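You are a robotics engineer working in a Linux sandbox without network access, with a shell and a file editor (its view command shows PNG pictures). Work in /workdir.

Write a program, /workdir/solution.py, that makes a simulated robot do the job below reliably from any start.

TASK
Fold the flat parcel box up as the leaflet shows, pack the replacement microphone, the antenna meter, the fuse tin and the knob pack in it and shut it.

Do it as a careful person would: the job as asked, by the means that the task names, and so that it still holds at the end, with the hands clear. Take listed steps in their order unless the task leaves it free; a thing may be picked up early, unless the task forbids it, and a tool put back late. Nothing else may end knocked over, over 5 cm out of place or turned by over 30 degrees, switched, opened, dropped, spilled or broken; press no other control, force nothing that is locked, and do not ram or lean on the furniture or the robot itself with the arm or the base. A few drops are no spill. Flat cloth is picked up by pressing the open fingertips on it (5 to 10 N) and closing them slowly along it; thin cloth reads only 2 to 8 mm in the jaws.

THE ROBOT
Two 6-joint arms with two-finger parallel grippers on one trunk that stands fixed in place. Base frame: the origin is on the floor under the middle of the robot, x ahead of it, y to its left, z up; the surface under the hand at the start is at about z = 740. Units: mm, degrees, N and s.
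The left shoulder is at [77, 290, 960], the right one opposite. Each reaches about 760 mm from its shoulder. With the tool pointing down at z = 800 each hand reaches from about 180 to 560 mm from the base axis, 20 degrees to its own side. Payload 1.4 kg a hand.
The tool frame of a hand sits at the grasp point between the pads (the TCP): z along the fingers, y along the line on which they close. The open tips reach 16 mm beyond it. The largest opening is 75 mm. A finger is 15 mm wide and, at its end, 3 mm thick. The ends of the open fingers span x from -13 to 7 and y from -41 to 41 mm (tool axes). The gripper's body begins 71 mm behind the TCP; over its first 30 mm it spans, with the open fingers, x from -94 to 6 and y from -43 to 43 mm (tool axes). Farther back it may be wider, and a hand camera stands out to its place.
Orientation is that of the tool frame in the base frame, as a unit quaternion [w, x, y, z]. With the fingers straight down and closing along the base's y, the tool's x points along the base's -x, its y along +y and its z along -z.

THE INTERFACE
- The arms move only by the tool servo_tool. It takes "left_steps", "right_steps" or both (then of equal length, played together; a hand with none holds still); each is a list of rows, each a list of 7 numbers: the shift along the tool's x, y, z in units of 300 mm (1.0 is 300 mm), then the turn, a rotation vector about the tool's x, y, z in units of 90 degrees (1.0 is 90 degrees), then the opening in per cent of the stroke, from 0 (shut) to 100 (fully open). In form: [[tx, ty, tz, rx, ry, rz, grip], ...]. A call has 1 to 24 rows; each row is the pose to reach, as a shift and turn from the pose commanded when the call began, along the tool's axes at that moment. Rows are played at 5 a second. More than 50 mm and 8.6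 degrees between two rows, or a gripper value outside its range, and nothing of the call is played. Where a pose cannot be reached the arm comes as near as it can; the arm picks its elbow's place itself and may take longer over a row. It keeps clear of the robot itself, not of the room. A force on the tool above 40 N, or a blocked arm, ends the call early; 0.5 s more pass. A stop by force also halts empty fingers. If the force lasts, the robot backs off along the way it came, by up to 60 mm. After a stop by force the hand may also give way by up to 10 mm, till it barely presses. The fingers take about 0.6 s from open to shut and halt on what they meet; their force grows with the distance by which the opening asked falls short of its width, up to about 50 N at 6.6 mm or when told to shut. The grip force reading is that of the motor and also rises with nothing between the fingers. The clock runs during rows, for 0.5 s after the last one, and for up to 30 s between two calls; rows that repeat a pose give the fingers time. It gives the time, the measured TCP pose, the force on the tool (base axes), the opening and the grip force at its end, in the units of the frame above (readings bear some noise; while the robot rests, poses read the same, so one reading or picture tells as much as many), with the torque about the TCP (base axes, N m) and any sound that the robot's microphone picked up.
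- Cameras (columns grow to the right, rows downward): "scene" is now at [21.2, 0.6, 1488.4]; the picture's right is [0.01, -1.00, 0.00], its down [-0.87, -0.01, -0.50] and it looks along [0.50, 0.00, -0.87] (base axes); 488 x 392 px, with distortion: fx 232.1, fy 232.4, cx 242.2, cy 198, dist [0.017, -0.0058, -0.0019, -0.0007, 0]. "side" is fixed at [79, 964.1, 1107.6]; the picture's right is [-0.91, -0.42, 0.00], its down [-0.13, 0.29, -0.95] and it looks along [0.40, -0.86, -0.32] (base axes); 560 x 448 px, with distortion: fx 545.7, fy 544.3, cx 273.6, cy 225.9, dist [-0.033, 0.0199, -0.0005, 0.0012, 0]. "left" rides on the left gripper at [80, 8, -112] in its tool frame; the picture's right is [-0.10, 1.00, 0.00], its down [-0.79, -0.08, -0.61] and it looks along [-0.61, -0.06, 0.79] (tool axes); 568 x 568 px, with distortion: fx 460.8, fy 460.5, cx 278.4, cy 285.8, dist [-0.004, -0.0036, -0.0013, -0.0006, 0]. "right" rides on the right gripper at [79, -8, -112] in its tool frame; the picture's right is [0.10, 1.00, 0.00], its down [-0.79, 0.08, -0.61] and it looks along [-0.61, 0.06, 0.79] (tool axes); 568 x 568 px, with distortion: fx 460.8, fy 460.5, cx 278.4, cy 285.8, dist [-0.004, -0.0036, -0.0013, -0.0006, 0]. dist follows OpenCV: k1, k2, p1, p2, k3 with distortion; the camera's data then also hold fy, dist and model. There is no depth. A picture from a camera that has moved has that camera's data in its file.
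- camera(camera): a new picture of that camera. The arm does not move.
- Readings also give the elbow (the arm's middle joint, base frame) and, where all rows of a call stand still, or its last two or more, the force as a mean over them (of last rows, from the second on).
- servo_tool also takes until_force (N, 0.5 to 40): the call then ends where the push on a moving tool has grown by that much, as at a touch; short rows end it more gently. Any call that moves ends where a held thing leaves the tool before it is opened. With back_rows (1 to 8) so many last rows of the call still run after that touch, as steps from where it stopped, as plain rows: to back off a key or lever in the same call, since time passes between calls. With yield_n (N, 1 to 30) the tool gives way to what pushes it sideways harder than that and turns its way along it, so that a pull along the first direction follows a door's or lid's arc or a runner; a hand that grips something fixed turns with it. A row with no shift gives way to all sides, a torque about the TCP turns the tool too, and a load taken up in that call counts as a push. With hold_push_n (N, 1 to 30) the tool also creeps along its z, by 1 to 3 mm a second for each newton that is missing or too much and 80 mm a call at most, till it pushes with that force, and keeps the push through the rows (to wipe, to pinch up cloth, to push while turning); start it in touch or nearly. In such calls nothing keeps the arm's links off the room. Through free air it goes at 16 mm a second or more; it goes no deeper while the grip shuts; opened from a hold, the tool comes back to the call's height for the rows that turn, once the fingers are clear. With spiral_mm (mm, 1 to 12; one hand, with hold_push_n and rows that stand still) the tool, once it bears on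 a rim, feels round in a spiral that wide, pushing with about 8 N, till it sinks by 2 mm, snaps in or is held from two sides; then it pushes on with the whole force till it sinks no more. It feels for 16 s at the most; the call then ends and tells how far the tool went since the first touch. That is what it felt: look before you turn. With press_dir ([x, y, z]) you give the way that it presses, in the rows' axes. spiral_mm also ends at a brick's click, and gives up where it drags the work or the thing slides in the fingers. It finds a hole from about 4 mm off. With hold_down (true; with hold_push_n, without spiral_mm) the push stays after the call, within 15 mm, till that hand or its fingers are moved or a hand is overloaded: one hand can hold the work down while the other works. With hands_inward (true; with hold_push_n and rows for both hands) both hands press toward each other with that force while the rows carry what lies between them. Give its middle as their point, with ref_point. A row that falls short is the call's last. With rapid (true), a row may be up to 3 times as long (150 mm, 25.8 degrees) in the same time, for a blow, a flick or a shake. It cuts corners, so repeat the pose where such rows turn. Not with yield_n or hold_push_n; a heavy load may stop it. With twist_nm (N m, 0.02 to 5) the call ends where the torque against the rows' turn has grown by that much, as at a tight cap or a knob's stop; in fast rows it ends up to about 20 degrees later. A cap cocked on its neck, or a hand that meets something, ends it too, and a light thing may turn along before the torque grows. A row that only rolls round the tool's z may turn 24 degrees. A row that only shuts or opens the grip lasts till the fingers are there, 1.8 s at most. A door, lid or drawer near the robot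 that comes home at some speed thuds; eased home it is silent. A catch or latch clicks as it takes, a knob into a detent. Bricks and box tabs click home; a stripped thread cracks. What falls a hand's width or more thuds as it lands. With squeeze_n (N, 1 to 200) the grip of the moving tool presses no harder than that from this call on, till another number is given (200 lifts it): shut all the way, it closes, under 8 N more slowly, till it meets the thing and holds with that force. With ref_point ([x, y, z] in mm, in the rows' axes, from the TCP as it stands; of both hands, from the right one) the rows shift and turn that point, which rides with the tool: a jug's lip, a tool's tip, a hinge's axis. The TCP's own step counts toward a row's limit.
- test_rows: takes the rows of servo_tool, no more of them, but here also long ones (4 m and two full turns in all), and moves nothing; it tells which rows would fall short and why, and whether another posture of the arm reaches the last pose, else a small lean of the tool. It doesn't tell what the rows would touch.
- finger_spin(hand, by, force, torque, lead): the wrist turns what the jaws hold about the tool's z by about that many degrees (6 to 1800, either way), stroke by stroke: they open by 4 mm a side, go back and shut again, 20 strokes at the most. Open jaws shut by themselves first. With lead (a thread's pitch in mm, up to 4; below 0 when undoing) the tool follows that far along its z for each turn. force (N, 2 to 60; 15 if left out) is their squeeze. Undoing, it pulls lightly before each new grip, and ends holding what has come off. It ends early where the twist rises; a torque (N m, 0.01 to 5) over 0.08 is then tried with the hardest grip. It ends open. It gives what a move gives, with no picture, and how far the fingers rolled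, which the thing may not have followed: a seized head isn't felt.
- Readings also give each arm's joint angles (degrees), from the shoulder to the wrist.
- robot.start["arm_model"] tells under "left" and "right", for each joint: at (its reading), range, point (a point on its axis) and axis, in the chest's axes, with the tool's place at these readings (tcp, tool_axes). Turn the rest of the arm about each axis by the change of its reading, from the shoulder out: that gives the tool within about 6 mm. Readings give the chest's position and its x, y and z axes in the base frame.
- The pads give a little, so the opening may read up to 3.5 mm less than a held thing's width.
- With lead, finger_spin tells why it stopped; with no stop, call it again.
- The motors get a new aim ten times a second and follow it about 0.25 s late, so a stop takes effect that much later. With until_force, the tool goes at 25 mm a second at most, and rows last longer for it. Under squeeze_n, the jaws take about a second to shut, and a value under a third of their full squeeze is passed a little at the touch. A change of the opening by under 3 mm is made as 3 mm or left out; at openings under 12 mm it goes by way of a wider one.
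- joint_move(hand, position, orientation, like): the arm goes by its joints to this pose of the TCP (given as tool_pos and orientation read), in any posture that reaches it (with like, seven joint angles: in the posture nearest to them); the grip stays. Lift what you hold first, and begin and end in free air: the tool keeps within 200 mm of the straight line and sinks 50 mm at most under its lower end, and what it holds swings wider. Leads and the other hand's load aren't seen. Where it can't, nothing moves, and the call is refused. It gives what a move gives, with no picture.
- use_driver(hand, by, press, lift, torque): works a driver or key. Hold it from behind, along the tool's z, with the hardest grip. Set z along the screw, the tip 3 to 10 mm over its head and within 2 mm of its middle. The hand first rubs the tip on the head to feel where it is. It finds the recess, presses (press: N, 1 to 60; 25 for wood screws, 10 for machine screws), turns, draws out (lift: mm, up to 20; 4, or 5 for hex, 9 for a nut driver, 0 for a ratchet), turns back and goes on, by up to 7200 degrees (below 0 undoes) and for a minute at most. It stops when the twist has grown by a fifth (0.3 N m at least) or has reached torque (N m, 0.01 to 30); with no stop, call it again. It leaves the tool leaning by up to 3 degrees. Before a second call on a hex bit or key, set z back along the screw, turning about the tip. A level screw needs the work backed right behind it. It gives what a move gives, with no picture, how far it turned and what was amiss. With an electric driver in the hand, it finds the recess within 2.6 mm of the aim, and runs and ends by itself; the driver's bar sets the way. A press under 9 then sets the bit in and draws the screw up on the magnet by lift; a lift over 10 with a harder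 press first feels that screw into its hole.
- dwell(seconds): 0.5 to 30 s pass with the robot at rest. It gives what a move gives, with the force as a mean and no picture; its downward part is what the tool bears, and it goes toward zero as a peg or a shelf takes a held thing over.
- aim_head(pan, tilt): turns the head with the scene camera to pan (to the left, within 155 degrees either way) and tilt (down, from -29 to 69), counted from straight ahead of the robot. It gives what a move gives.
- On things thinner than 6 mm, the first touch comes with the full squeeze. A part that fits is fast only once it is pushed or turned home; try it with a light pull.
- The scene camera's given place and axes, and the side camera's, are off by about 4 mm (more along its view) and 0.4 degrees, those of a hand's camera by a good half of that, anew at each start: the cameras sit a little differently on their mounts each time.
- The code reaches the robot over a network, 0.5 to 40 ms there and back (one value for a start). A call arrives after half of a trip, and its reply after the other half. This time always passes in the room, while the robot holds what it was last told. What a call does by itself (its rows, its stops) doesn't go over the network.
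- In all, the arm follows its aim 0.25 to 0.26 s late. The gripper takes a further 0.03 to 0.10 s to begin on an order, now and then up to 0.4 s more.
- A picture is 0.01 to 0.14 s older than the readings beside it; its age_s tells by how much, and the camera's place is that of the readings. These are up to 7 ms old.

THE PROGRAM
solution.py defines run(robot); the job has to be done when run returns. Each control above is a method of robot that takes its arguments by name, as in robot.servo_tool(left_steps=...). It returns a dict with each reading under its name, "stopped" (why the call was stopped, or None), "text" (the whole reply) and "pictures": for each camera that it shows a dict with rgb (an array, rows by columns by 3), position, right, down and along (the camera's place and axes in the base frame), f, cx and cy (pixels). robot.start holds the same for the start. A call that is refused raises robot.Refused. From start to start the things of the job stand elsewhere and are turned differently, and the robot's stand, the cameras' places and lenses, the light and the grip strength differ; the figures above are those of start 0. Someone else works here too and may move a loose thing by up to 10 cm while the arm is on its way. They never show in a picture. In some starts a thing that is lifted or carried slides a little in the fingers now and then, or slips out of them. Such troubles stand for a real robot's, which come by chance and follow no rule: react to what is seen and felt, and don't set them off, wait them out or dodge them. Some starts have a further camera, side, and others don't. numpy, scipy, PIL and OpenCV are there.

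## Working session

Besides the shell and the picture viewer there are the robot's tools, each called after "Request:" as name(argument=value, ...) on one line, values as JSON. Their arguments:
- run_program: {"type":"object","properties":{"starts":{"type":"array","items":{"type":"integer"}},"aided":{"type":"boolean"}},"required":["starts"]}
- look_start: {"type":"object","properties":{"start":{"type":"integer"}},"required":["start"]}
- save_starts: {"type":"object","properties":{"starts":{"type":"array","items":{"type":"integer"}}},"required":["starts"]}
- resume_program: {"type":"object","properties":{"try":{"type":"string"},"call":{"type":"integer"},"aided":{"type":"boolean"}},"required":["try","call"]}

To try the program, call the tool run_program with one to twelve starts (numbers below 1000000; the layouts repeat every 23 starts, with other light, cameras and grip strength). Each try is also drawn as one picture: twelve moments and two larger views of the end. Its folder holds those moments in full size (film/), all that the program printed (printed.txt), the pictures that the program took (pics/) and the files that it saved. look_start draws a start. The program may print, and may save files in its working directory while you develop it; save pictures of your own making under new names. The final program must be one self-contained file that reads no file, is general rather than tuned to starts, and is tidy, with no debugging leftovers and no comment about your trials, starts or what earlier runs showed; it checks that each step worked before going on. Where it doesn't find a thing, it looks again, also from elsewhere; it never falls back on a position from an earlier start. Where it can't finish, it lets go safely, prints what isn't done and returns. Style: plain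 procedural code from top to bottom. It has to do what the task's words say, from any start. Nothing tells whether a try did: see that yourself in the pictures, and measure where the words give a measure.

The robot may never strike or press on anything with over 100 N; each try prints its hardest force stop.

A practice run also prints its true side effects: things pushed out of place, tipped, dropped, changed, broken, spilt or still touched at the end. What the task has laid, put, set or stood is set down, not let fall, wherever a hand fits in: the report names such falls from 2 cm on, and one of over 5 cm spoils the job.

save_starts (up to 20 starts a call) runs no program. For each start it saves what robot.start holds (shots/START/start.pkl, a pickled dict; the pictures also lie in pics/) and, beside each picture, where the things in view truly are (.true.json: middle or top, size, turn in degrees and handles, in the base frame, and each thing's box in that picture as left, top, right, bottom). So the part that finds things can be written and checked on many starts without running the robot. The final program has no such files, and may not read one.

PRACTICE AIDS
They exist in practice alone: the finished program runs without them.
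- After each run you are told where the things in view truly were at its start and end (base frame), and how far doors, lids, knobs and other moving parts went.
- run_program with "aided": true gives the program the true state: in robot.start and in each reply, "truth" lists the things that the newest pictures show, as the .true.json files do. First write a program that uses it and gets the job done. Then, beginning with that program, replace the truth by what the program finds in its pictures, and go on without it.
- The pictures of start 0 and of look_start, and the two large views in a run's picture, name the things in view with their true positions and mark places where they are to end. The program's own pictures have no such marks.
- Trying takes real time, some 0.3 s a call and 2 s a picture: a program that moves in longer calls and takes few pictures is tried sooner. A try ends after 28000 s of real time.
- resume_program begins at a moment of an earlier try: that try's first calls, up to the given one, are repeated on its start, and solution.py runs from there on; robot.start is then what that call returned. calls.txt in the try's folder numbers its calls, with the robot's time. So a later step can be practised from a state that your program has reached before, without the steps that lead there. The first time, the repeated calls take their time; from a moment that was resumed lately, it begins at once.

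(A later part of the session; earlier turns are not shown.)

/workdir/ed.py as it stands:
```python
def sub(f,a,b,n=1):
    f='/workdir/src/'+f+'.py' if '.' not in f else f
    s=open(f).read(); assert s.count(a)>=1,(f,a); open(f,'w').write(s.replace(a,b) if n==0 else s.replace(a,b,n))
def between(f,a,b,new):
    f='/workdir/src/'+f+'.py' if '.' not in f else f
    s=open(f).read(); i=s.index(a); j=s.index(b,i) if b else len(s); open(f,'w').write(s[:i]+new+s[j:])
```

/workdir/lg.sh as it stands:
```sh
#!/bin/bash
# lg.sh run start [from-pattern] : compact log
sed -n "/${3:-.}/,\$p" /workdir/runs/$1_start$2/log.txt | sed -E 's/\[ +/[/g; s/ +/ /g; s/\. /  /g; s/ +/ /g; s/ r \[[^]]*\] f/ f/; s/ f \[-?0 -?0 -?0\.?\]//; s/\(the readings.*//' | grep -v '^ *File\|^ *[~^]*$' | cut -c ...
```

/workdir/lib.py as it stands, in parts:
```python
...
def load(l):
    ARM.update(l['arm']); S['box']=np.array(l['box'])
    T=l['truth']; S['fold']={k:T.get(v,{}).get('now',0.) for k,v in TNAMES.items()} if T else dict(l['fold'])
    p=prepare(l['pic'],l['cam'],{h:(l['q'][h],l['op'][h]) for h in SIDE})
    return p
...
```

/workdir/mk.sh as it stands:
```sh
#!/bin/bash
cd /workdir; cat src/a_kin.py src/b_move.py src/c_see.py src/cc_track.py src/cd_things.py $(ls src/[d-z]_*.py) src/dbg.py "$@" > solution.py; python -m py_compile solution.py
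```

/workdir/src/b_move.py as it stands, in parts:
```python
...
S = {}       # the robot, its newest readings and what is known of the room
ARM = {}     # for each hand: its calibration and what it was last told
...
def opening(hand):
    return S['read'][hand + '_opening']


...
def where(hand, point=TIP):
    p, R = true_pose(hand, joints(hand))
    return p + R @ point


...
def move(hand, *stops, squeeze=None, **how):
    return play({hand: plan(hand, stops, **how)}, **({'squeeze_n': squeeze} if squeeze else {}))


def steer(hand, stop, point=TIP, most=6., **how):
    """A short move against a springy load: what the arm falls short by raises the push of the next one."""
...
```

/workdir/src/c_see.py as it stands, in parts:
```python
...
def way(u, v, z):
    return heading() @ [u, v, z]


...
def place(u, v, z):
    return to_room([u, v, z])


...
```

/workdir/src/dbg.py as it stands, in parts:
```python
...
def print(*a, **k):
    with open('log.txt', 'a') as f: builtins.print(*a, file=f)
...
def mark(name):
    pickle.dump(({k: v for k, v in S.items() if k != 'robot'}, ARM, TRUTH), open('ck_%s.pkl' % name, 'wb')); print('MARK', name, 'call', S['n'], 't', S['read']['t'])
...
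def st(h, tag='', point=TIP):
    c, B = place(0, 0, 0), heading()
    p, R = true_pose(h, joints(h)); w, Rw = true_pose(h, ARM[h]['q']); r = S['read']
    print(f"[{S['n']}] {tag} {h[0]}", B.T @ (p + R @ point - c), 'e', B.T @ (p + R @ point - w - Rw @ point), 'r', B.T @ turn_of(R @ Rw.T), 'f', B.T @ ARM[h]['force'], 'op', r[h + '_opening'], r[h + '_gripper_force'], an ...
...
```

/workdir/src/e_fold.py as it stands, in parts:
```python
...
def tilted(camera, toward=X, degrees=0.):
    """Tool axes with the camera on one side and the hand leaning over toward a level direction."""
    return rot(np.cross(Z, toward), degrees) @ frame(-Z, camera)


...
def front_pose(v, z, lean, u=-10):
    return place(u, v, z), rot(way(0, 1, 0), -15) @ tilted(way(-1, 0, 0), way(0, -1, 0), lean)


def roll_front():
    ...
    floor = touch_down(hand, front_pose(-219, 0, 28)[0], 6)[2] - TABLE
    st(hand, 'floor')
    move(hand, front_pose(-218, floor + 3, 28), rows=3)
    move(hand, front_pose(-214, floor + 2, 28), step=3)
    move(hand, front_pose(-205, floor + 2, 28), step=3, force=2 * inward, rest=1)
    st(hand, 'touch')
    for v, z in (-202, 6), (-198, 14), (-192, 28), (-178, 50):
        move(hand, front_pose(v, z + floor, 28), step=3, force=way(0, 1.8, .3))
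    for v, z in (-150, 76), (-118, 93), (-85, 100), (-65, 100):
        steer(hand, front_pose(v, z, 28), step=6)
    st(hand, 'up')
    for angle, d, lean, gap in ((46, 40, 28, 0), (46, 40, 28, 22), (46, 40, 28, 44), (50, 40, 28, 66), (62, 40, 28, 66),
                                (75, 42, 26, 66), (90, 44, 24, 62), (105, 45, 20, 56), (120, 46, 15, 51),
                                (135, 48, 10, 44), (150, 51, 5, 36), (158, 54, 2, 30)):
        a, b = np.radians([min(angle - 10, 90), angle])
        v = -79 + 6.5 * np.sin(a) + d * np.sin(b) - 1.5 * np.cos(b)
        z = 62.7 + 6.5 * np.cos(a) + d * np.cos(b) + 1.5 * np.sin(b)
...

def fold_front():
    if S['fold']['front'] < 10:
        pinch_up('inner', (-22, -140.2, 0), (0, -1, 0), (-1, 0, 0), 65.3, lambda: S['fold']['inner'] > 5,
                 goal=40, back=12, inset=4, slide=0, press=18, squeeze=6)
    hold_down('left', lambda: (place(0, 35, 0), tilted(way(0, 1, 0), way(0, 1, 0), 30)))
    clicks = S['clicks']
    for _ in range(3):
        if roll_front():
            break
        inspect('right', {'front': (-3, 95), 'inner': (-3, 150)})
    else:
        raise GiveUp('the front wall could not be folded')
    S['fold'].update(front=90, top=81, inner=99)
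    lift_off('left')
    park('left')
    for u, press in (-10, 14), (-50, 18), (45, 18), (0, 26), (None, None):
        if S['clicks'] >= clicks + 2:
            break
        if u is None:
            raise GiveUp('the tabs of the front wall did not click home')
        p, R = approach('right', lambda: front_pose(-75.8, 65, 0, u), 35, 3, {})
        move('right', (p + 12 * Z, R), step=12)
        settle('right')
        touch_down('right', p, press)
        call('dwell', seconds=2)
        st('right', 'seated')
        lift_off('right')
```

```bash
cd /workdir && tail -45 runs/031_start7/solution.py; echo -------; tail -50 runs/030_start7/solution.py
```

```text
    c, B = place(0, 0, 0), heading()
    p, R = true_pose(h, joints(h)); w, Rw = true_pose(h, ARM[h]['q']); r = S['read']
    print(f"[{S['n']}] {tag} {h[0]}", B.T @ (p + R @ point - c), 'e', B.T @ (p + R @ point - w - Rw @ point), 'r', B.T @ turn_of(R @ Rw.T), 'f', B.T @ ARM[h]['force'], 'op', r[h + '_opening'], r[h + '_gripper_force'], ang(), 'ROOM %d' % S['room'] if S.get('room', 99) < 40 else ''); S['room'] = 99
def peek(tag=None):
    S['tag'] = tag
    try: call('camera', camera='side')
    except Exception: call('camera', camera='scene')
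    S['tag'] = None
def true_box():
    P = {'left side': (-96.5, 0), 'right side': (96.5, 0), 'front wall': (0, -79), 'back wall': (0, 79)}
    n = TRUTH['box']['at']
    A = [(0, 0)] + [P[k] for k in P if k in TRUTH and TRUTH[k]['at'] == n]; B = [TRUTH['box']['centre'][:2]] + [TRUTH[k]['pivot'][:2] for k in P if k in TRUTH and TRUTH[k]['at'] == n]
    A = np.array(A, float); B = np.array(B, float)
    return least_squares(lambda x: np.r_[(A @ rot(Z, x[2])[:2, :2].T + x[:2] - B).ravel(), x[2] - TRUTH['box']['yaw']], np.r_[B[0], TRUTH['box']['yaw']]).x
def oracle(first=False):
    peek(); t = true_box()
    if first: S['tie'] = (S['box'].copy(), t)
    a, b = S['tie']; S['fold'] = true_fold()
    S['box'] = np.r_[a[:2] + rot(Z, a[2] - b[2])[:2, :2] @ (t - b)[:2], t[2] + a[2] - b[2]]
NAMES = {'front': 'front wall', 'top': 'wall top', 'inner': 'inner wall', 'back': 'back wall', 'lid': 'lid', 'flap': 'lid flap'}
for _e, _n in (('near', 'left'), ('far', 'right')):
    NAMES.update({_e + ' side': _n + ' side', _e + ' wing': _n + ' lid wing', _e + ' front ear': _n + ' front ear', _e + ' back ear': _n + ' back ear'})
def true_fold(T=None): return {k: (T or TRUTH).get(v, {}).get('now', 0.) for k, v in NAMES.items()}
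def look(hand, *what):
    S['tag'] = what; photo(hand); oracle()
def tang(k): return TRUTH[k]['now']
def run(robot):
    begin(robot); restore(robot, '/workdir/runs/030_start7/ck_front.pkl')
    try:
        oracle()
        rise('left', 100); park('left')
        travel('right', *front_pose(-75.8, 85, 0), 3); settle('right')
        touch_down('right', front_pose(-75.8, 65, 0)[0], 14); call('dwell', seconds=3); st('right', 'seated')
        rise('right', 30); st('right', 'up')
        hold_wall()
        carry_box((400, 78, 8))
        mark('carried')
        raise_lid()
        mark('raised')
        carry_box((405, 70, 24))
        fold_wing(-1); fold_wing(1)
        mark('wings')
        fold_flap()
        mark('flap')
    finally: dump()
-------
    for t in r.get('truth', []): TRUTH[t['name'].replace('flat parcel box', '').strip() or 'box'] = dict(t, at=S['n'])
    if name == 'servo_tool':
        CALLS.append({h: (ARM[h]['told'], ARM[h]['q'], ARM[h]['way'], joints(h), r[h + '_wrist_force'], r[h + '_moment'], ARM[h]['push']) for h in SIDE})
    extra = [(k, v) for k, v in r.items() if not any(w in k for w in ('tool_pos', 'orientation', 'force', 'moment', 'opening', 'joint', 'elbow', 'chest', 'head', 'truth', 'pictures', 'text', 'stopped', 'taken', 'so far')) and k != 't']
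    if extra or r['stopped']: print('  NOTE', S['n'], r['stopped'], extra)
    if name == 'camera':
        c = a['camera']
        if c in r['pictures']: LOG.append(dict(n=S['n'], cam=c, pic=r['pictures'][c], q={h: joints(h) for h in SIDE}, op={h: opening(h) for h in SIDE}, arm=pickle.loads(pickle.dumps(ARM)), truth=dict(TRUTH), tag=S.get('tag'), box=pickle.loads(pickle.dumps(S.get('box')))))
    return r
def dump():
    pickle.dump(LOG, open('log.pkl', 'wb')); pickle.dump(CALLS, open('calls.pkl', 'wb'))
def mark(name):
    pickle.dump(({k: v for k, v in S.items() if k != 'robot'}, ARM, TRUTH), open('ck_%s.pkl' % name, 'wb')); print('MARK', name, 'call', S['n'], 't', S['read']['t'])
def restore(robot, path):
    s, a, t = pickle.load(open(path, 'rb')); S.update(s); ARM.update(a); TRUTH.update(t); S['robot'] = robot
    for h in SIDE: ARM[h].setdefault('force', np.zeros(3))
def ang():
    s = ' '.join(''.join(w[0] for w in k.split()).upper() + '=%d' % t['now'] + ('' if t['at'] == S['n'] else '?') for k, t in sorted(TRUTH.items()) if 'now' in t and abs(t['now'] - SHOWN.get(k, 0)) > 1.2)
    for k, t in TRUTH.items():
        if 'now' in t and abs(t['now'] - SHOWN.get(k, 0)) > 1.2: SHOWN[k] = t['now']
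    if 'box' in TRUTH:
        t = TRUTH['box']; s += ' box %s %d %d' % (np.round(t['centre']).astype(int).tolist(), t['yaw'], t['tilt'])
    return s
def st(h, tag='', point=TIP):
    c, B = place(0, 0, 0), heading()
    p, R = true_pose(h, joints(h)); w, Rw = true_pose(h, ARM[h]['q']); r = S['read']
    print(f"[{S['n']}] {tag} {h[0]}", B.T @ (p + R @ point - c), 'e', B.T @ (p + R @ point - w - Rw @ point), 'r', B.T @ turn_of(R @ Rw.T), 'f', B.T @ ARM[h]['force'], 'op', r[h + '_opening'], r[h + '_gripper_force'], ang(), 'ROOM %d' % S['room'] if S.get('room', 99) < 40 else ''); S['room'] = 99
def peek(tag=None):
    S['tag'] = tag
    try: call('camera', camera='side')
    except Exception: call('camera', camera='scene')
    S['tag'] = None
def true_box():
    P = {'left side': (-96.5, 0), 'right side': (96.5, 0), 'front wall': (0, -79), 'back wall': (0, 79)}
    n = TRUTH['box']['at']
    A = [(0, 0)] + [P[k] for k in P if k in TRUTH and TRUTH[k]['at'] == n]; B = [TRUTH['box']['centre'][:2]] + [TRUTH[k]['pivot'][:2] for k in P if k in TRUTH and TRUTH[k]['at'] == n]
    A = np.array(A, float); B = np.array(B, float)
    return least_squares(lambda x: np.r_[(A @ rot(Z, x[2])[:2, :2].T + x[:2] - B).ravel(), x[2] - TRUTH['box']['yaw']], np.r_[B[0], TRUTH['box']['yaw']]).x
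def oracle(first=False):
    peek(); t = true_box()
    if first: S['tie'] = (S['box'].copy(), t)
    a, b = S['tie']
    S['box'] = np.r_[a[:2] + rot(Z, a[2] - b[2])[:2, :2] @ (t - b)[:2], t[2] + a[2] - b[2]]
def tang(k): return TRUTH[k]['now']
def run(robot):
    begin(robot); restore(robot, '/workdir/runs/029_start7/ck_held.pkl')
    try:
        roll_front(); oracle()
        mark('front')
    finally: dump()
```

```bash
cd /workdir && cat ed.py && python - <<'E'
import pickle
L=pickle.load(open('runs/042_start7/log.pkl','rb'))
T=L[-1]['truth']
for k in ('inner wall','wall top','front wall','box'): print(k,T[k])
E
for s in 6 12 19 2; do echo "== $s"; W=220 ./lg.sh 042 $s | head -40; done; for s in 9 21 7; do grep -h "^scene" runs/042_start$s/log.txt; done
```

```text
def sub(f,a,b,n=1):
    f='/workdir/src/'+f+'.py' if '.' not in f else f
    s=open(f).read(); assert s.count(a)>=1,(f,a); open(f,'w').write(s.replace(a,b) if n==0 else s.replace(a,b,n))
def between(f,a,b,new):
    f='/workdir/src/'+f+'.py' if '.' not in f else f
    s=open(f).read(); i=s.index(a); j=s.index(b,i) if b else len(s); open(f,'w').write(s[:i]+new+s[j:])
inner wall {'name': 'flat parcel box inner wall', 'centre': [400.0, 101.0, 775.0], 'handles': [[400.0, 102.0, 753.0]], 'moves': 'turns', 'axis': [-1.0, 0.0, 0.0], 'pivot': [400.0, 100.0, 805.0], 'now': 107.5, 'shut_open': [90.0, 0.0], 'at': 781.5}
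wall top {'name': 'flat parcel box wall top', 'centre': [400.0, 97.0, 804.0], 'moves': 'turns', 'axis': [-1.0, 0.0, 0.0], 'pivot': [400.0, 93.0, 802.0], 'now': 69.9, 'shut_open': [90.0, 0.0], 'at': 781.5}
front wall {'name': 'flat parcel box front wall', 'centre': [400.0, 94.0, 772.0], 'moves': 'turns', 'axis': [-1.0, 0.0, 0.0], 'pivot': [400.0, 94.0, 741.0], 'now': 89.8, 'shut_open': [90.0, 0.0], 'at': 781.5}
box {'name': 'flat parcel box', 'centre': [399.0, 173.0, 742.0], 'size': [193.0, 158.0, 3.0], 'yaw': 0.0, 'tilt': 0, 'foot_top_z': [740.0, 743.0], 'at': 781.5}
== 6
 NOTE 39 None [('left hand out of reach, approached as far as the arm can', "row 13 (row 13: the arm would meet the robot's body; short by 22.0 mm and 5.0 degrees)")]
left 0 0 [0 0 0 0 0 0.] [0 0 0.]
 NOTE 84 None [('left hand out of reach, approached as far as the arm can', "row 13 (row 13: the arm would meet the robot's body; short by 21.0 mm and 5.0 degrees)")]
left 0 0 [0 0 0 0 0 0.] [0 0 0.]
left 1 0.9 [-0.8 -0.4 0.3 1.9 1.6 -0.3] [-23.2 1.1 1.6]
Traceback (most recent call last):
<run_path>.GiveUp: the arms could not be calibrated
FAILED in get_ready: GiveUp('the arms could not be calibrated') box [345, 142, 741] 35 0
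== 12
left 7 0.68 [-0.7 1.1 1.4 0.7 -2.9 3.8] [16 0.6 5.7]
right 7 0.72 [-0.2 -0.1 0.7 2.6 0.7 -1.2] [10.7 -0.7 -2.7]
scene [359.3 139.4 7.5] table [206.3 -207.3] leaflet [619.3 -52 606.8 368 ] work [396 175 0.]
MARK clear_table call 65 t 96.3
 spot fuse tin [607.1 -183.3 43 ] 0.91
 spot knob pack [495.1 -185.3 1 ] 0.89
 spot microphone [271.1 -165.3 283 ] 0.75
 spot antenna meter [353.1 -177.3 359 ] 0.34
 spot antenna meter [353.1 -177.3 359 ] 0.31
 spot antenna meter [351.1 -177.3 354 ] 0.3
 sight 75 antenna meter [284.3 216.4 187 ] score 0.02 err [-79.7 417.4 -80 ]
Traceback (most recent call last):
<run_path>.GiveUp: the antenna meter was not found
FAILED in clear_table: GiveUp('the antenna meter was not found') box [361, 144, 741] 7 0
== 19
left 7 0.9 [-0.1 0.9 3.9 -3 -0 1.4] [14.4 0.5 15.9]
right 7 0.62 [0.1 0.6 0 1 0.3 1 ] [7.3 -0.3 0.2]
scene [335.9 122.6 -4.1] table [196.7 -272.7] leaflet [563.3 -16 560.5 407 ] work [384 175 0.]
MARK clear_table call 60 t 89.5
 spot fuse tin [444.4 -196.7 148 ] 0.9
 spot knob pack [332.4 -174.7 19 ] 0.45
 spot microphone [326.4 -174.7 198 ] 0.62
 spot antenna meter [724.4 -70.7 0 ] 0.16
 spot knob pack [372.4 -278.7 49 ] 0.28
 spot antenna meter [716.4 -66.7 181 ] 0.2
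 spot knob pack [378.4 -276.7 18 ] 0.25
 spot antenna meter [738.4 -46.7 324 ] 0.19
 sight 70 antenna meter [280.9 202.6 176 ] score 0.10 err [15.9 510.6 71 ]
Traceback (most recent call last):
<run_path>.GiveUp: the antenna meter was not found
FAILED in clear_table: GiveUp('the antenna meter was not found') box [337, 122, 741] -5 0
== 2
Traceback (most recent call last):
<run_path>.GiveUp: the flat box and its leaflet were not found
FAILED in get_ready: GiveUp('the flat box and its leaflet were not found') box [496, 167, 741] 7 0
scene [388.3  95.1   1.3] table [ 191.3 -375.1] leaflet [ 566.4 -136.   542.5  278. ] work [384. 175.   0.]
scene [366.5 285.8  24.5] table [ 210.3 -224.8] leaflet [646.1 101.  593.2 515. ] work [396. 175.   0.]
scene [438.3 134.6   7.1] table [ 203.7 -264.6] leaflet [617.2  77.  638.7 497. ] work [396. 175.   0.]
```

```bash
cd /workdir && python - <<'E'
from ed import *
between('e_fold',"    for v, z in (-150, 76), (-118, 93)","def fold_front",'''    for v, z in (-150, 76), (-118, 90), (-85, 95), (-66, 93):
        steer(hand, front_pose(v, z, 28), step=6)
    st(hand, 'up')
    for angle, d, lean, gap in ((46, 31, 28, 0), (46, 31, 28, 22), (46, 31, 28, 44), (50, 31, 28, 66), (62, 31, 28, 66),
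                                (75, 32, 26, 66), (90, 33, 24, 64), (105, 35, 20, 60), (120, 37, 15, 55),
                                (135, 40, 10, 50), (148, 45, 5, 45), (156, 50, 2, 42)):
        a = np.radians(angle)
        steer(hand, front_pose(-77 + d * np.sin(a), 66.5 + d * np.cos(a), lean), point=inner(gap), gap=gap,
              step=5, angle=3, most=8, squeeze=200)
        st(hand, 'roll %d' % angle, inner(gap))
    move(hand, (None, None), point=inner(gap), force=ARM[hand]['force'])
    for _ in range(2):
        move(hand, front_pose(-72, 16, 0), gap=0, rows=5, force=-2 * Z, rest=5)
        st(hand, 'squeezed')
    mark('squeezed')
    seat()
    shut = abs(opening(hand) - 9) < 2.5
    move(hand, front_pose(-75, 14, 0), gap=34, rows=3, rest=2)
    move(hand, front_pose(-78, 70, 6), front_pose(-85, 100, 12))
    return shut


''')
sub('e_fold',"(place(0, 35, 0), tilted(way(0, 1, 0), way(0, 1, 0), 30)))","(place(0, 50, 0), tilted(way(0, 1, 0), way(0, 1, 0), 30)), 24)")
E
cat > x_seat.py <<'E'
def seat():
    hand = 'right'
    for squeeze in (8, 12, 16):
        p = where(hand)
        move(hand, (p, None), gap=0, squeeze=squeeze, rest=3); st(hand, 'light %d' % squeeze)
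        for push in (1., 1.6, 2.2):
            move(hand, (where(hand), None), force=-push * squeeze * Z, rows=4, rest=1); st(hand, 'push %d' % (push * squeeze))
        if S['clicks'] >= 2: break
    move(hand, (where(hand), None), rows=3); st(hand, 'eased')
UNTIL = 'fold_lid'
E
./mk.sh x_seat.py
```

```text
(no output)
```

Request:
resume_program(try="042_start9", call=371, aided=true)

```text
start 9: the program ran to its end; ended at 850 s after 187 calls; force stops 0; side effects: none; picture: runs/043_start9/film.png
truly, at the start (base frame, mm): flat parcel box middle [395.0, 96.0, 741.0], turned 1.0 degrees; replacement microphone middle [210.0, -207.0, 752.0], turned -85.0 degrees; flat parcel box inside top [395.0, 98.0, 743.0], turned 1.0 degrees; antenna meter middle [361.0, -182.0, 751.0], turned -97.0 degrees; fuse tin middle [390.0, -312.0, 749.0], turned -36.0 degrees; knob pack middle [468.0, -173.0, 750.0], turned 159.0 degrees; flat parcel box left front ear middle [270.0, -12.0, 741.0], turned to -0.0 degrees (shut 90.0, open 0.0); flat parcel box left side middle [268.0, 93.0, 741.0], turned to 0.0 degrees (shut 90.0, open 0.0); flat parcel box front wall middle [398.0, -14.0, 741.0], turned to -0.0 degrees (shut 90.0, open 0.0); flat parcel box wall top middle [398.0, -48.0, 741.0], turned to -0.0 degrees (shut 90.0, open 0.0); flat parcel box left back ear middle [265.0, 198.0, 741.0], turned to 0.0 degrees (shut 90.0, open 0.0); flat parcel box inner wall middle [399.0, -81.0, 741.0], turned to -0.0 degrees (shut 90.0, open 0.0); flat parcel box back wall middle [392.0, 206.0, 741.0], turned to -0.0 degrees (shut 90.0, open 0.0); flat parcel box right front ear middle [524.0, -6.0, 741.0], turned to -0.0 degrees (shut 90.0, open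 0.0); flat parcel box right side middle [522.0, 99.0, 741.0], turned to -0.0 degrees (shut 90.0, open 0.0); flat parcel box left lid wing middle [275.0, 311.0, 741.0], turned to 0.0 degrees (shut 90.0, open 0.0)
truly, at the end (base frame, mm): flat parcel box middle [395.0, 174.0, 741.0], turned 0.0 degrees; replacement microphone middle [210.0, -207.0, 752.0], turned -85.0 degrees; flat parcel box inside top [395.0, 176.0, 743.0], turned 0.0 degrees; antenna meter middle [361.0, -182.0, 751.0], turned -97.0 degrees; fuse tin middle [390.0, -312.0, 749.0], turned -36.0 degrees; knob pack middle [468.0, -173.0, 750.0], turned 159.0 degrees; flat parcel box inner wall middle [395.0, 78.0, 806.0], turned to 72.4 degrees (shut 90.0, open 0.0); flat parcel box wall top middle [395.0, 52.0, 789.0], turned to 34.4 degrees (shut 90.0, open 0.0); flat parcel box front wall middle [395.0, 74.0, 763.0], turned to 45.8 degrees (shut 90.0, open 0.0); flat parcel box left front ear middle [326.0, 97.0, 774.0], turned to 87.7 degrees (shut 90.0, open 0.0); flat parcel box right front ear middle [464.0, 97.0, 774.0], turned to 87.6 degrees (shut 90.0, open 0.0); flat parcel box left side middle [296.0, 174.0, 772.0], turned to 85.8 degrees (shut 90.0, open 0.0); flat parcel box right side middle [493.0, 174.0, 772.0], turned to 86.7 degrees (shut 90.0, open 0.0); flat parcel box left back ear middle [326.0, 251.0, 774.0], turned to 87.2 degrees (shut 90.0, open 0.0); flat parcel box right back ear middle [464.0, 251.0, 774.0], turned to 87.5 degrees (shut 90.0, open 0.0); flat parcel box back wall middle [395.0, 284.0, 742.0], turned to 0.0 degrees (shut 90.0, open 0.0)
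truly, parts that move: flat parcel box left front ear turns from 90 (shut) to 0 (open) degrees: -0 at the start, -15.4 to 151.6 on the way, 87.7 at the end; flat parcel box left side turns from 90 (shut) to 0 (open) degrees: 0 at the start, 0 to 143.5 on the way, 85.8 at the end; flat parcel box front wall turns from 90 (shut) to 0 (open) degrees: -0 at the start, -1.3 to 90.5 on the way, 45.8 at the end; flat parcel box wall top turns from 90 (shut) to 0 (open) degrees: -0 at the start, -1.3 to 60.7 on the way, 34.4 at the end; flat parcel box left back ear turns from 90 (shut) to 0 (open) degrees: 0 at the start, -15.9 to 151.3 on the way, 87.2 at the end; flat parcel box inner wall turns from 90 (shut) to 0 (open) degrees: -0 at the start, -0.1 to 128.7 on the way, 72.4 at the end; flat parcel box back wall turns from 90 (shut) to 0 (open) degrees: -0 at the start, -1.8 to 0.3 on the way, 0 at the end; flat parcel box right front ear turns from 90 (shut) to 0 (open) degrees: -0 at the start, -20.5 to 151.4 on the way, 87.6 at the end
FAILED in fold_front: GiveUp('the tabs of the front wall did not click home') t 849.6 calls 558
```

```bash
cd /workdir; ./lg.sh 043 9 | head -60
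```

```text
resumed /workdir/runs/042_start9/ck_fold_front.pkl
MARK fold_front call 371 t 602.4
 look 375 left moved [1.2 -0.1 0.1] share 0.73 n 111 err [-3.8 -1.9 -0.2] inner 1/1 u1.8 s0.8
[384] press l [-25.2 -139.8 0.8] e [-3.2 -3.6 -2 ] f [0 0 -18.] op 74.2 0.1 LBE=87 LFE=87 LS=85 RBE=87 RFE=87 RS=86 box [394, 174, 742] 0 0 
[386] sq l [-25 -140.9 1.3] e [-3 -3.8 -1.5] f [0 0 -18.] op 64.4 4.7 box [394, 173, 742] 0 0 
[388] roll 40 l [-27.9 -144.1 4.8] e [-5.9 -3.9 -1.4] f [0 0 -18.] op 54.1 7.8 IW=34 LFE=90 RFE=85 WT=8 box [394, 174, 742] 0 0 
 look 395 left moved [0.2 0.2 -0.2] share 0.77 n 117 err [-4.2 -2.5 -0.3] inner 10/12 u1.8 s0.9
 look 401 left moved [-4.2 -0.7 0.3] share 0.78 n 159 err [-8.4 -3.2 0.1]
[407] hold l [-9.1 52.7 -1.1] e [-9.1 2.7 -4.3] f [0 0 -24.] op 0.0 0.2 IW=11? LFE=87 WT=-1? box [394, 175, 741] 0 0 
 look 412 right moved [2.1 2.9 0.3] share 0.92 n 167 err [-6.1 -0.2 0.3]
[421] floor r [-13.4 -219.8 -0.8] e [-3.4 -0.8 -0.8] f [0 0 -6.] op 0.0 37.1 box [394, 174, 741] 0 0 
[424] touch r [-10.4 -205.1 2.5] e [-0.4 -0.1 0.5] f [0 2 0.] op 0.0 37.5 box [394, 174, 741] 0 0 
[432] up r [-11.2 -62.4 96.5] e [-1.2 3.6 3.5] f [0.1 1.5 -0.5] op 0.0 37.3 FW=88 IW=32 LFE=89 RFE=89 RS=85 WT=6 box [394, 175, 741] 0 0 
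[433] roll 46 r [-11.4 -55.7 91.3] e [-1.4 -1 3.3] f [0.5 2.1 -1.3] op 0.0 37.0 FW=90 IW=37 WT=9 box [394, 175, 741] 0 0 
[434] roll 46 r [-10.6 -46.6 92.5] e [-0.6 8.1 4.5] f [0.5 1.1 -1.2] op 22.1 0.4 IW=44 LFE=91 RFE=91 WT=12 box [394, 175, 741] 0 0 ROOM 39
[435] roll 46 r [-9.6 -45 96.5] e [0.4 9.7 8.5] f [0.6 0.2 -1.5] op 44.2 0.6 IW=43 LFE=90 WT=10 box [394, 175, 741] 0 0 ROOM 39
[436] roll 50 r [-7.1 -46.3 94.7] e [2.9 7 8.3] f [0.5 -0.3 -2 ] op 66.3 0.8 box [394, 175, 741] 0 0 ROOM 39
[437] roll 62 r [-8.1 -46 90.6] e [1.9 3.7 9.5] f [0.6 0.1 -3.1] op 66.3 1.4 IW=45 box [394, 175, 741] 0 0 
[438] roll 75 r [-8.4 -42.2 81.5] e [1.6 3.9 6.7] f [0.7 0.1 -3.8] op 66.3 1.6 IW=57 WT=13 box [394, 175, 741] 0 0 
[439] roll 90 r [-8.3 -40.1 69.6] e [1.7 3.9 3.1] f [0.6 -0.4 -3.8] op 63.7 0.7 IW=77 box [394, 175, 741] 0 0 
[440] roll 105 r [-8.3 -42.3 57.8] e [1.7 0.9 0.4] f [0.4 -0.5 -3.7] op 59.7 0.8 IW=96 RFE=90 box [394, 175, 741] 0 0 ROOM 39
[441] roll 120 r [-8.6 -44.3 47.8] e [1.4 0.6 -0.2] f [0.2 -0.6 -3.5] op 54.8 0.3 IW=112 WT=12 box [394, 175, 741] 0 0 ROOM 36
[442] roll 135 r [-8.9 -45.7 39.5] e [1.1 3 1.3] f [0.2 -0.9 -3.5] op 50.2 1.0 IW=124 WT=10 box [394, 175, 741] 0 0 ROOM 33
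[443] roll 148 r [-9.5 -45.8 33.1] e [0.5 7.3 4.7] f [0.2 -1.4 -3.8] op 45.2 0.5 IW=128 box [394, 175, 741] 0 0 ROOM 31
[444] roll 156 r [-9.5 -46.3 28.9] e [0.5 10.4 8.1] f [0.5 -2 -4.6] op 42.6 1.4 WT=12 box [394, 175, 741] 0 0 ROOM 32
[446] squeezed r [-8.4 -75.1 24.1] e [1.6 -3.1 8.1] f [0 0 -2.] op 8.2 51.1 IW=122 LS=87 RS=87 WT=56 box [394, 175, 741] 0 0 ROOM 26
[447] squeezed r [-8.4 -75.1 24.1] e [1.6 -3.1 8.1] f [0 0 -2.] op 8.2 51.3 box [394, 175, 741] 0 0 ROOM 26
MARK squeezed call 447 t 710.6
[448] light 8 r [-6.6 -74.7 26.7] e [1.8 0.4 2.6] op 8.9 12.0 IW=120 WT=58 box [394, 175, 741] 0 0 ROOM 31
[449] push 8 r [-9.1 -75.9 22.8] e [-2.4 -1.2 -3.9] f [0 0 -8.] op 8.9 11.5 box [394, 175, 741] 0 0 ROOM 31
[450] push 12 r [-10 -75.3 18.2] e [-0.9 0.6 -4.6] f [0 0 -12.8] op 8.9 9.8 IW=119 WT=60 box [394, 175, 741] 0 0 ROOM 31
[451] push 17 r [-12.2 -76.4 4.8] e [-2.2 -1.1 -13.4] f [0 0 -17.6] op 9.2 10.9 box [394, 175, 741] 0 0 ROOM 30
[452] light 12 r [-8.6 -75.1 9.5] e [3.6 1.3 4.8] op 8.9 9.6 box [394, 175, 741] 0 0 ROOM 28
[453] push 12 r [-11.4 -76.3 5.2] e [-2.8 -1.2 -4.3] f [0 0 -12.] op 8.9 10.2 box [394, 175, 741] 0 0 ROOM 28
[454] push 19 r [-13.6 -77.3 -1.9] e [-2.2 -1 -7.1] f [0 0 -19.2] op 9.2 10.7 box [394, 174, 741] 0 0 ROOM 28
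[455] push 26 r [-16.2 -79.7 -8.5] e [-2.6 -2.4 -6.6] f [0 0 -26.4] op 8.9 10.4 box [394, 174, 741] 0 0 ROOM 28
[456] light 16 r [-8.8 -74.8 5.1] e [7.3 4.9 13.7] op 8.9 15.0 box [394, 174, 741] 0 0 ROOM 27
[457] push 16 r [-11.6 -76.6 0.2] e [-2.7 -1.8 -5 ] f [0 0 -16.] op 8.9 15.7 box [394, 174, 741] 0 0 ROOM 27
[458] push 25 r [-15.1 -79 -5.7] e [-3.5 -2.4 -5.9] f [0 0 -25.6] op 8.9 14.5 box [394, 174, 741] 0 0 ROOM 27
 NOTE 459 stopped in row 4 (right hand): the arm was blocked; the commanded pose is now the measured one []
[460] push 35 r [-10.7 -74.7 3.4] e [0.4 0.5 0.4] op 8.9 14.8 box [394, 174, 741] 0 0 ROOM 28
[461] eased r [-9.7 -74.8 3.8] e [1 -0.1 0.4] op 8.9 14.9 box [394, 174, 741] 0 0 ROOM 28
 look 474 right moved [2.1 1.3 -0 ] share 0.51 n 55 err [-4.1 1.4 0.3]
 look 474 right moved [3.2 2.6 -0.5] share 0.50 n 56 err [-3 2.7 -0.1]
 look 481 right moved [1.5 1.7 -0.5] share 0.68 n 286 err [-4.7 1.8 -0.1]
[497] seated r [-14.8 -68.9 61 ] e [-4.8 6.9 -4.7] f [0 0 -14.] op 2.6 0.3 FW=56 IW=82 LFE=101 LS=89 RFE=97 RS=89 WT=36 box [394, 174, 741] 0 0 ROOM 28
 look 506 right moved [1.6 1.9 -0 ] share 0.60 n 101 err [-3.2 3.7 -0.2]
[516] seated r [-58.3 -72.1 59.7] e [-8.3 3.7 -5.1] f [0 0 -18.] op 2.3 0.1 box [394, 174, 741] 0 0 
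 look 525 right moved [1.8 1.3 0 ] share 0.51 n 44 err [-1.4 4.8 -0.1]
 look 525 right moved [2.5 11.1 -0.2] share 0.61 n 51 err [-0.7 14.6 -0.3]
[535] seated r [40.6 -64.2 58.2] e [-4.4 11.6 -6.6] f [0 0 -18.] op 2.3 0.0 FW=59 IW=86 LFE=103 RFE=99 WT=32 box [394, 174, 741] 0 0 
 look 544 right moved [0.2 0.7 0.3] share 0.50 n 61 err [-0.5 15.5 -0 ]
 look 544 right moved [1 -7.6 -0.5] share 0.71 n 85 err [0.3 7.2 -0.8]
 NOTE 553 stopped in row 5 (right hand): the arm was blocked (hand on something outside); the commanded pose is now the measured one []
[554] seated r [-1 -69.8 67 ] e [-0.1 -0.1 0.4] op 2.3 0.0 FW=45 LFE=95 RFE=92 WT=36 box [395, 174, 741] 0 0 
Traceback (most recent call last):
<run_path>.GiveUp: the tabs of the front wall did not click home
FAILED in fold_front: GiveUp('the tabs of the front wall did not click home') FW=45 IW=72 LBE=87 LFE=87 LS=85 RBE=87 RFE=87 RS=86 WT=34 box [395, 174, 741] 0 0
```

```bash
cd /workdir && for s in 7 9 21; do echo "== $s"; W=130 ./lg.sh 042 $s "MARK clear" | sed '/MARK fold_ears/q' | grep -v "^ look\|spot\|behind\|upright"; done
```

```text
== 7
MARK clear_table call 59 t 86.6
 sight 68 knob pack [323.8 -82.6 99 ] score 1.03 err [-1.2 0.4 1 ]
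[71] around knob pack (180, 8, 0) r [-138.7 -204.7 5 ] e [1.7 -1.9 1.3] op 64.0 0.1 box [440, 136, 741] 7 0 
[72] took r [-138.7 -204.2 4.3] e [1.7 -1.5 0.6] op 39.5 26.7 box [440, 136, 741] 7 0 
[76] over r [-127.4 -245.3 48.2] e [-1.5 -0.4 -0.5] op 39.5 25.5 box [440, 136, 741] 7 0 
 in hand [2 -1 -2.] 0.85
[81] down r [-127.3 -244 4.4] e [0.4 -0.4 2.7] op 39.5 26.2 box [440, 136, 741] 7 0 
 sight 88 knob pack [346 -123 0.] score 1.21 err [-1 -1 1.]
MARK fold_sides call 92 t 132.0
[103] press l [-93.5 40.2 4.2] e [-2 0.2 -0.2] f [0.5 0 -10 ] op 74.5 0.0 box [440, 136, 741] 7 0 
[105] sq l [-98.6 39.9 3.5] e [-4.2 -0.1 -0.9] f [0.5 0 -10 ] op 61.2 7.1 box [439, 136, 741] 7 0 
[107] roll 40 l [-97.9 38.4 4.3] e [-3 -1.6 -1.4] f [0.5 0 -10 ] op 57.4 4.8 LS=41 box [441, 136, 741] 7 0 
[122] press l [-95.2 40.9 3.4] e [-3.7 0.9 -0.6] f [0.5 -0 -10 ] op 70.3 0.0 LS=18 box [441, 136, 741] 7 0 
[124] sq l [-100.2 39.4 3.1] e [-4.9 -0.6 -0.9] f [0.5 -0 -10 ] op 56.3 9.2 box [439, 135, 741] 7 0 
[126] roll 39 l [-100.2 38.6 5.5] e [-5.1 -1.4 0.1] f [0.5 -0 -10 ] op 52.1 11.4 LS=62 box [440, 135, 741] 7 0 
[140] around l [-131.4 39.6 16.6] e [-0.3 -0.4 1.2] op 60.5 0.1 LS=31 box [440, 136, 741] 7 0 
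 NOTE 141 stopped in row 11 (left hand): the held thing left the tool; the commanded pose is now the measured one []
[142] gripped l [-93.8 40.2 45.2] e [2.7 0.2 1.7] op 2.4 27.6 LS=87 box [444, 137, 742] 7 0 
[149] carried l [-96.3 38.7 45.9] e [1.4 -0.8 -0.3] op 2.4 27.7 box [400, 175, 742] -1 0 
[162] hold r [-7.4 -129 -0.4] e [-7.4 -4 -4.8] f [0 0 -20.] op 0.0 41.1 box [400, 174, 742] 0 0 ROOM 35
[189] waited 10.5 l [-63.2 22.5 25.4] e [-2.4 2.5 -0.2] f [5.6 -0 -8.9] op 74.9 0.4 LBE=-17 LFE=-17 LS=144 box [401, 174, 741] 0 0
[206] press l [89.8 42.1 -0.8] e [-1.7 2.1 -0.5] f [0 0 -10.] op 74.9 0.1 LBE=-5? LFE=-4 LS=85 RLW=1 box [401, 174, 741] 0 0 
[208] sq l [96.2 42.9 -0.1] e [1.4 2.9 0.2] f [0 0 -10.] op 60.5 5.7 RS=1 box [401, 174, 741] 0 0 
[210] roll 44 l [95.3 41.8 2.4] e [0.7 1.8 1.6] f [0 0 -10.] op 57.4 6.0 RS=48 box [401, 174, 741] 0 0 ROOM 25
[222] press l [90.3 42.8 -0.6] e [-1.2 2.8 -0.7] f [0 0 -10.] op 72.1 0.5 RS=22 box [401, 174, 741] 0 0 ROOM 28
[224] sq l [92.5 43.1 -0.3] e [-1.9 3.1 -0.4] f [0 0 -10.] op 57.7 6.3 box [401, 174, 741] 0 0 
[226] roll 44 l [93.4 42.2 2.3] e [-2.1 2.2 0.2] f [0 0 -10.] op 52.1 7.7 RS=70 box [401, 174, 741] 0 0 ROOM 25
[253] waited 10.5 l [59.5 19.6 21 ] e [-1.3 -0.4 -4.6] f [-5.6 -0 -8.9] op 74.9 0.3 BW=0 RBE=-15 RFE=-15 RS=143 box [401, 174, 741
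MARK fold_ears call 259 t 381.4
== 9
MARK clear_table call 63 t 91.4
MARK fold_sides call 66 t 96.3
[78] press l [-91.9 20.6 5.9] e [-0.4 0.6 0.3] f [3.3 0 -10 ] op 74.9 0.1 box [395, 96, 741] 1 0 
[80] sq l [-100.8 20.7 4.3] e [-4.2 0.7 -1.2] f [3.3 0 -10 ] op 56.8 9.6 box [395, 96, 741] 1 0 
[82] roll 44 l [-98 18.9 4.1] e [-4.5 -1.1 -1.6] f [3.3 0 -10 ] op 56.8 9.5 LS=46 box [396, 96, 741] 1 0 
[96] press l [-92.3 21.1 5.5] e [-0.8 1.1 0.2] f [3.3 0 -10 ] op 71.0 0.1 LS=22 box [396, 96, 741] 1 0 
[98] sq l [-100 20.5 4.4] e [-4.4 0.5 -0.8] f [3.3 0 -10 ] op 54.8 5.7 box [395, 96, 741] 1 0 
[100] roll 44 l [-98.2 18.7 4.6] e [-3.6 -1.3 -1.7] f [3.3 0 -10 ] op 51.8 5.4 LS=69 box [395, 96, 741] 1 0 
[113] around l [-131.8 39.8 19.8] e [-0.7 -0.2 0.7] op 57.8 0.1 LS=36 box [396, 96, 742] 1 0 
 NOTE 114 stopped in row 7 (left hand): the held thing left the tool; the commanded pose is now the measured one []
[115] gripped l [-96.3 38.6 44.5] e [0.2 -1.4 1 ] op 2.3 26.6 LS=88 box [398, 97, 742] 2 0 
[123] carried l [-95.9 39.2 46.1] e [1.4 -0.7 0.7] op 2.3 26.9 RS=1 box [394, 174, 743] 0 1 
[136] hold r [-5 -128.7 -1.3] e [-5 -3.7 -5 ] f [0 0 -20.] op 0.0 39.0 box [394, 174, 742] 0 0 ROOM 35
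[166] waited 10.5 l [-62.9 22.1 26.4] e [-2.1 2.1 0.9] f [5.6 0 -8.9] op 74.9 0.9 LBE=-15 LFE=-15 LS=143 box [394, 174, 741] 0 0 
[183] press l [79 41.7 1.6] e [-12.5 1.7 -1.3] f [0 0 -10.] op 74.2 0.1 LBE=-3? LFE=-2 LS=85 RS=0 box [394, 174, 741] 0 0 
[185] sq l [131 38.7 -2.2] e [6.2 -1.3 -3.6] f [0 0 -10.] op 0.0 39.4 box [394, 174, 741] 0 0 
[201] press l [89.6 39.1 -2.8] e [-1.9 -0.9 -1.1] f [0 0 -10.] op 74.6 0.0 box [394, 174, 741] 0 0 
[203] sq l [94.3 39.5 -1.6] e [-0.4 -0.5 0.1] f [0 0 -10.] op 60.4 5.0 RS=1 box [394, 174, 741] 0 0 
[205] roll 44 l [90.4 40.9 2 ] e [-4.2 0.9 2.6] f [0 0 -10.] op 57.4 5.3 RS=47 box [394, 174, 741] 0 0 ROOM 38
[217] press l [89.1 38.7 -3.4] e [-2.4 -1.3 -1.9] f [0 0 -10.] op 71.9 0.1 RS=17 box [394, 174, 741] 0 0 ROOM 38
[219] sq l [95.6 38.7 -1.7] e [0.2 -1.3 -0.1] f [0 0 -10.] op 56.1 9.5 RS=18 box [395, 174, 741] 0 0 
[221] roll 44 l [90.7 40.6 2.9] e [-3.7 0.6 3.5] f [0 0 -10.] op 53.5 10.6 RS=66 box [395, 174, 741] 0 0 ROOM 39
[260] waited 10.5 l [55.5 21.6 20.4] e [-5.4 1.6 -5.2] f [-5.6 0 -8.9] op 74.9 0.0 BW=0 FW=0 RBE=-20 RFE=-20 RS=145 box [394, 174,
MARK fold_ears call 266 t 400.4
== 21
MARK clear_table call 67 t 96.3
 sight 75 microphone [477.2 -81.8 73 ] score 0.80 err [1.2 -5.8 2 ]
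[82] around microphone (180, 8, 0) r [-52.9 -383.4 4.9] e [-0.5 -1.9 -0.9] op 72.1 0.0 box [363, 289, 741] 24 0 
[83] took r [-52.4 -383 4.8] e [-0 -1.6 -0.9] op 46.2 25.0 box [363, 289, 741] 24 0 
[89] over r [-86 -386.5 50.9] e [-0.9 -0.7 0.2] op 46.2 24.5 box [363, 289, 741] 24 0 
 in hand [3 0 0.] 0.67
[94] down r [-88.4 -385.5 5.3] e [-0.6 -0.8 1.6] op 46.2 24.7 box [363, 289, 741] 24 0 
 sight 102 microphone [449 -101 30.] score 0.83 err [-3 -4 -1.]
 sight 109 fuse tin [413.2 12.2 90 ] score 0.79 err [2.2 -1.8 -2 ]
[116] around fuse tin (180, 8, 0) r [-72.7 -268.7 4.7] e [-1.3 0.9 2 ] op 62.1 0.0 box [363, 289, 741] 24 0 
[117] took r [-71.2 -268 4.7] e [0.2 1.6 1.9] op 37.5 23.9 box [363, 289, 741] 24 0 
[122] over r [-196.8 -413.4 48.2] e [-0 0 0.4] op 37.5 23.0 box [363, 289, 741] 24 0 
 in hand [-2 -2 0.] 0.83
[130] down r [-193.6 -410.8 3.8] e [0.5 1.7 3.1] op 37.5 24.0 box [363, 289, 741] 24 0 
 sight 140 fuse tin [362 -169 4.] score 1.02 err [-2 -3 2.]
MARK fold_sides call 144 t 189.6
[158] press l [-93.6 -39.2 3 ] e [-2.1 0.8 -0.1] f [3.3 0 -10 ] op 75.1 0.1 box [363, 289, 741] 24 0 
[160] sq l [-96.8 -40 3 ] e [-2.4 0 -0 ] f [3.3 0 -10 ] op 61.3 10.0 box [363, 288, 741] 24 0 
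[162] roll 44 l [-97.2 -47 2.5] e [18.3 -7 -21.9] f [3.3 0 -10 ] op 0.0 0.5 LS=9 box [366, 290, 741] 25 0 
[178] press l [-94.2 -41 3.1] e [-2.7 -1 0.2] f [3.3 -0 -10 ] op 75.1 0.1 box [367, 291, 741] 25 0 
[180] sq l [-97.6 -40.4 2.5] e [-2.2 -0.4 -0.3] f [3.3 -0 -10 ] op 58.9 10.7 box [366, 291, 742] 25 0 
[182] roll 44 l [-97.8 -41.5 3.1] e [-3 -1.5 -1 ] f [3.3 -0 -10 ] op 55.4 9.5 LS=55 box [367, 291, 741] 25 0 
[197] around l [-131.4 18.4 11.5] e [-1.4 -1.6 0.2] op 67.0 0.0 LS=27 box [367, 291, 742] 25 0 
 NOTE 198 stopped in row 9 (left hand): the held thing left the tool; the commanded pose is now the measured one []
[199] gripped l [-91.4 21.6 43.6] e [5.1 1.6 0.1] op 2.4 24.9 LS=88 box [372, 297, 742] 25 0 
[204] carried l [-93.8 17.2 44.4] e [2.3 -0.2 -0.1] op 2.4 24.8 RS=1 box [398, 178, 743] 1 1 
[211] carried l [-95.8 15.2 46.7] e [1.5 -2 1.3] op 2.4 25.3 box [396, 176, 744] 1 1 
 NOTE 214 None [('right hand out of reach, approached as far as the arm can', 'row 6 (row 6: the arm would meet the other arm; sho
[224] hold r [-9 -129.4 -3.8] e [-9 -4.4 -4.9] f [0 0 -20.] op 0.0 38.7 box [396, 175, 742] 1 0 ROOM 17
[250] waited 10.5 l [-63.7 22 25.1] e [-2.9 2 -0.4] f [5.6 0 -8.9] op 75.1 2.6 BW=0 LBE=-17 LFE=-16 LS=143 box [396, 175, 741] 0 0
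[267] press l [88.7 38.7 -2.5] e [-2.8 -1.3 -1.2] f [0 0 -10.] op 74.2 0.0 LBE=-4? LFE=-4 LS=85 box [396, 175, 741] 0 0 
[269] sq l [96.2 38 -2.1] e [0.9 -2 -0.7] f [0 0 -10.] op 59.4 7.1 box [396, 175, 741] 0 0 
[271] roll 44 l [93 40.2 3.4] e [-1.6 0.2 3.6] f [0 0 -10.] op 56.2 5.7 RS=47 box [396, 175, 741] 0 0 ROOM 37
[287] press l [87.9 39.8 -2.4] e [-3.6 -0.2 -1.2] f [0 0 -10.] op 71.8 0.0 RS=17 box [396, 175, 741] 0 0 ROOM 37
[289] sq l [95.2 39.5 -1.5] e [0 -0.5 -0.1] f [0 0 -10.] op 56.4 9.9 box [396, 175, 741] 0 0 
[291] roll 44 l [90.4 41.3 3.7] e [-4.1 1.3 4 ] f [0 0 -10.] op 53.5 11.6 RS=65 box [396, 175, 741] 0 0 ROOM 38
[327] waited 10.5 l [56.7 20.4 20.5] e [-4.2 0.4 -5.1] f [-5.6 0 -8.9] op 75.1 0.6 BW=0 RBE=-18 RFE=-18 RS=144 box [396, 175, 741]
MARK fold_ears call 331 t 473.2
```

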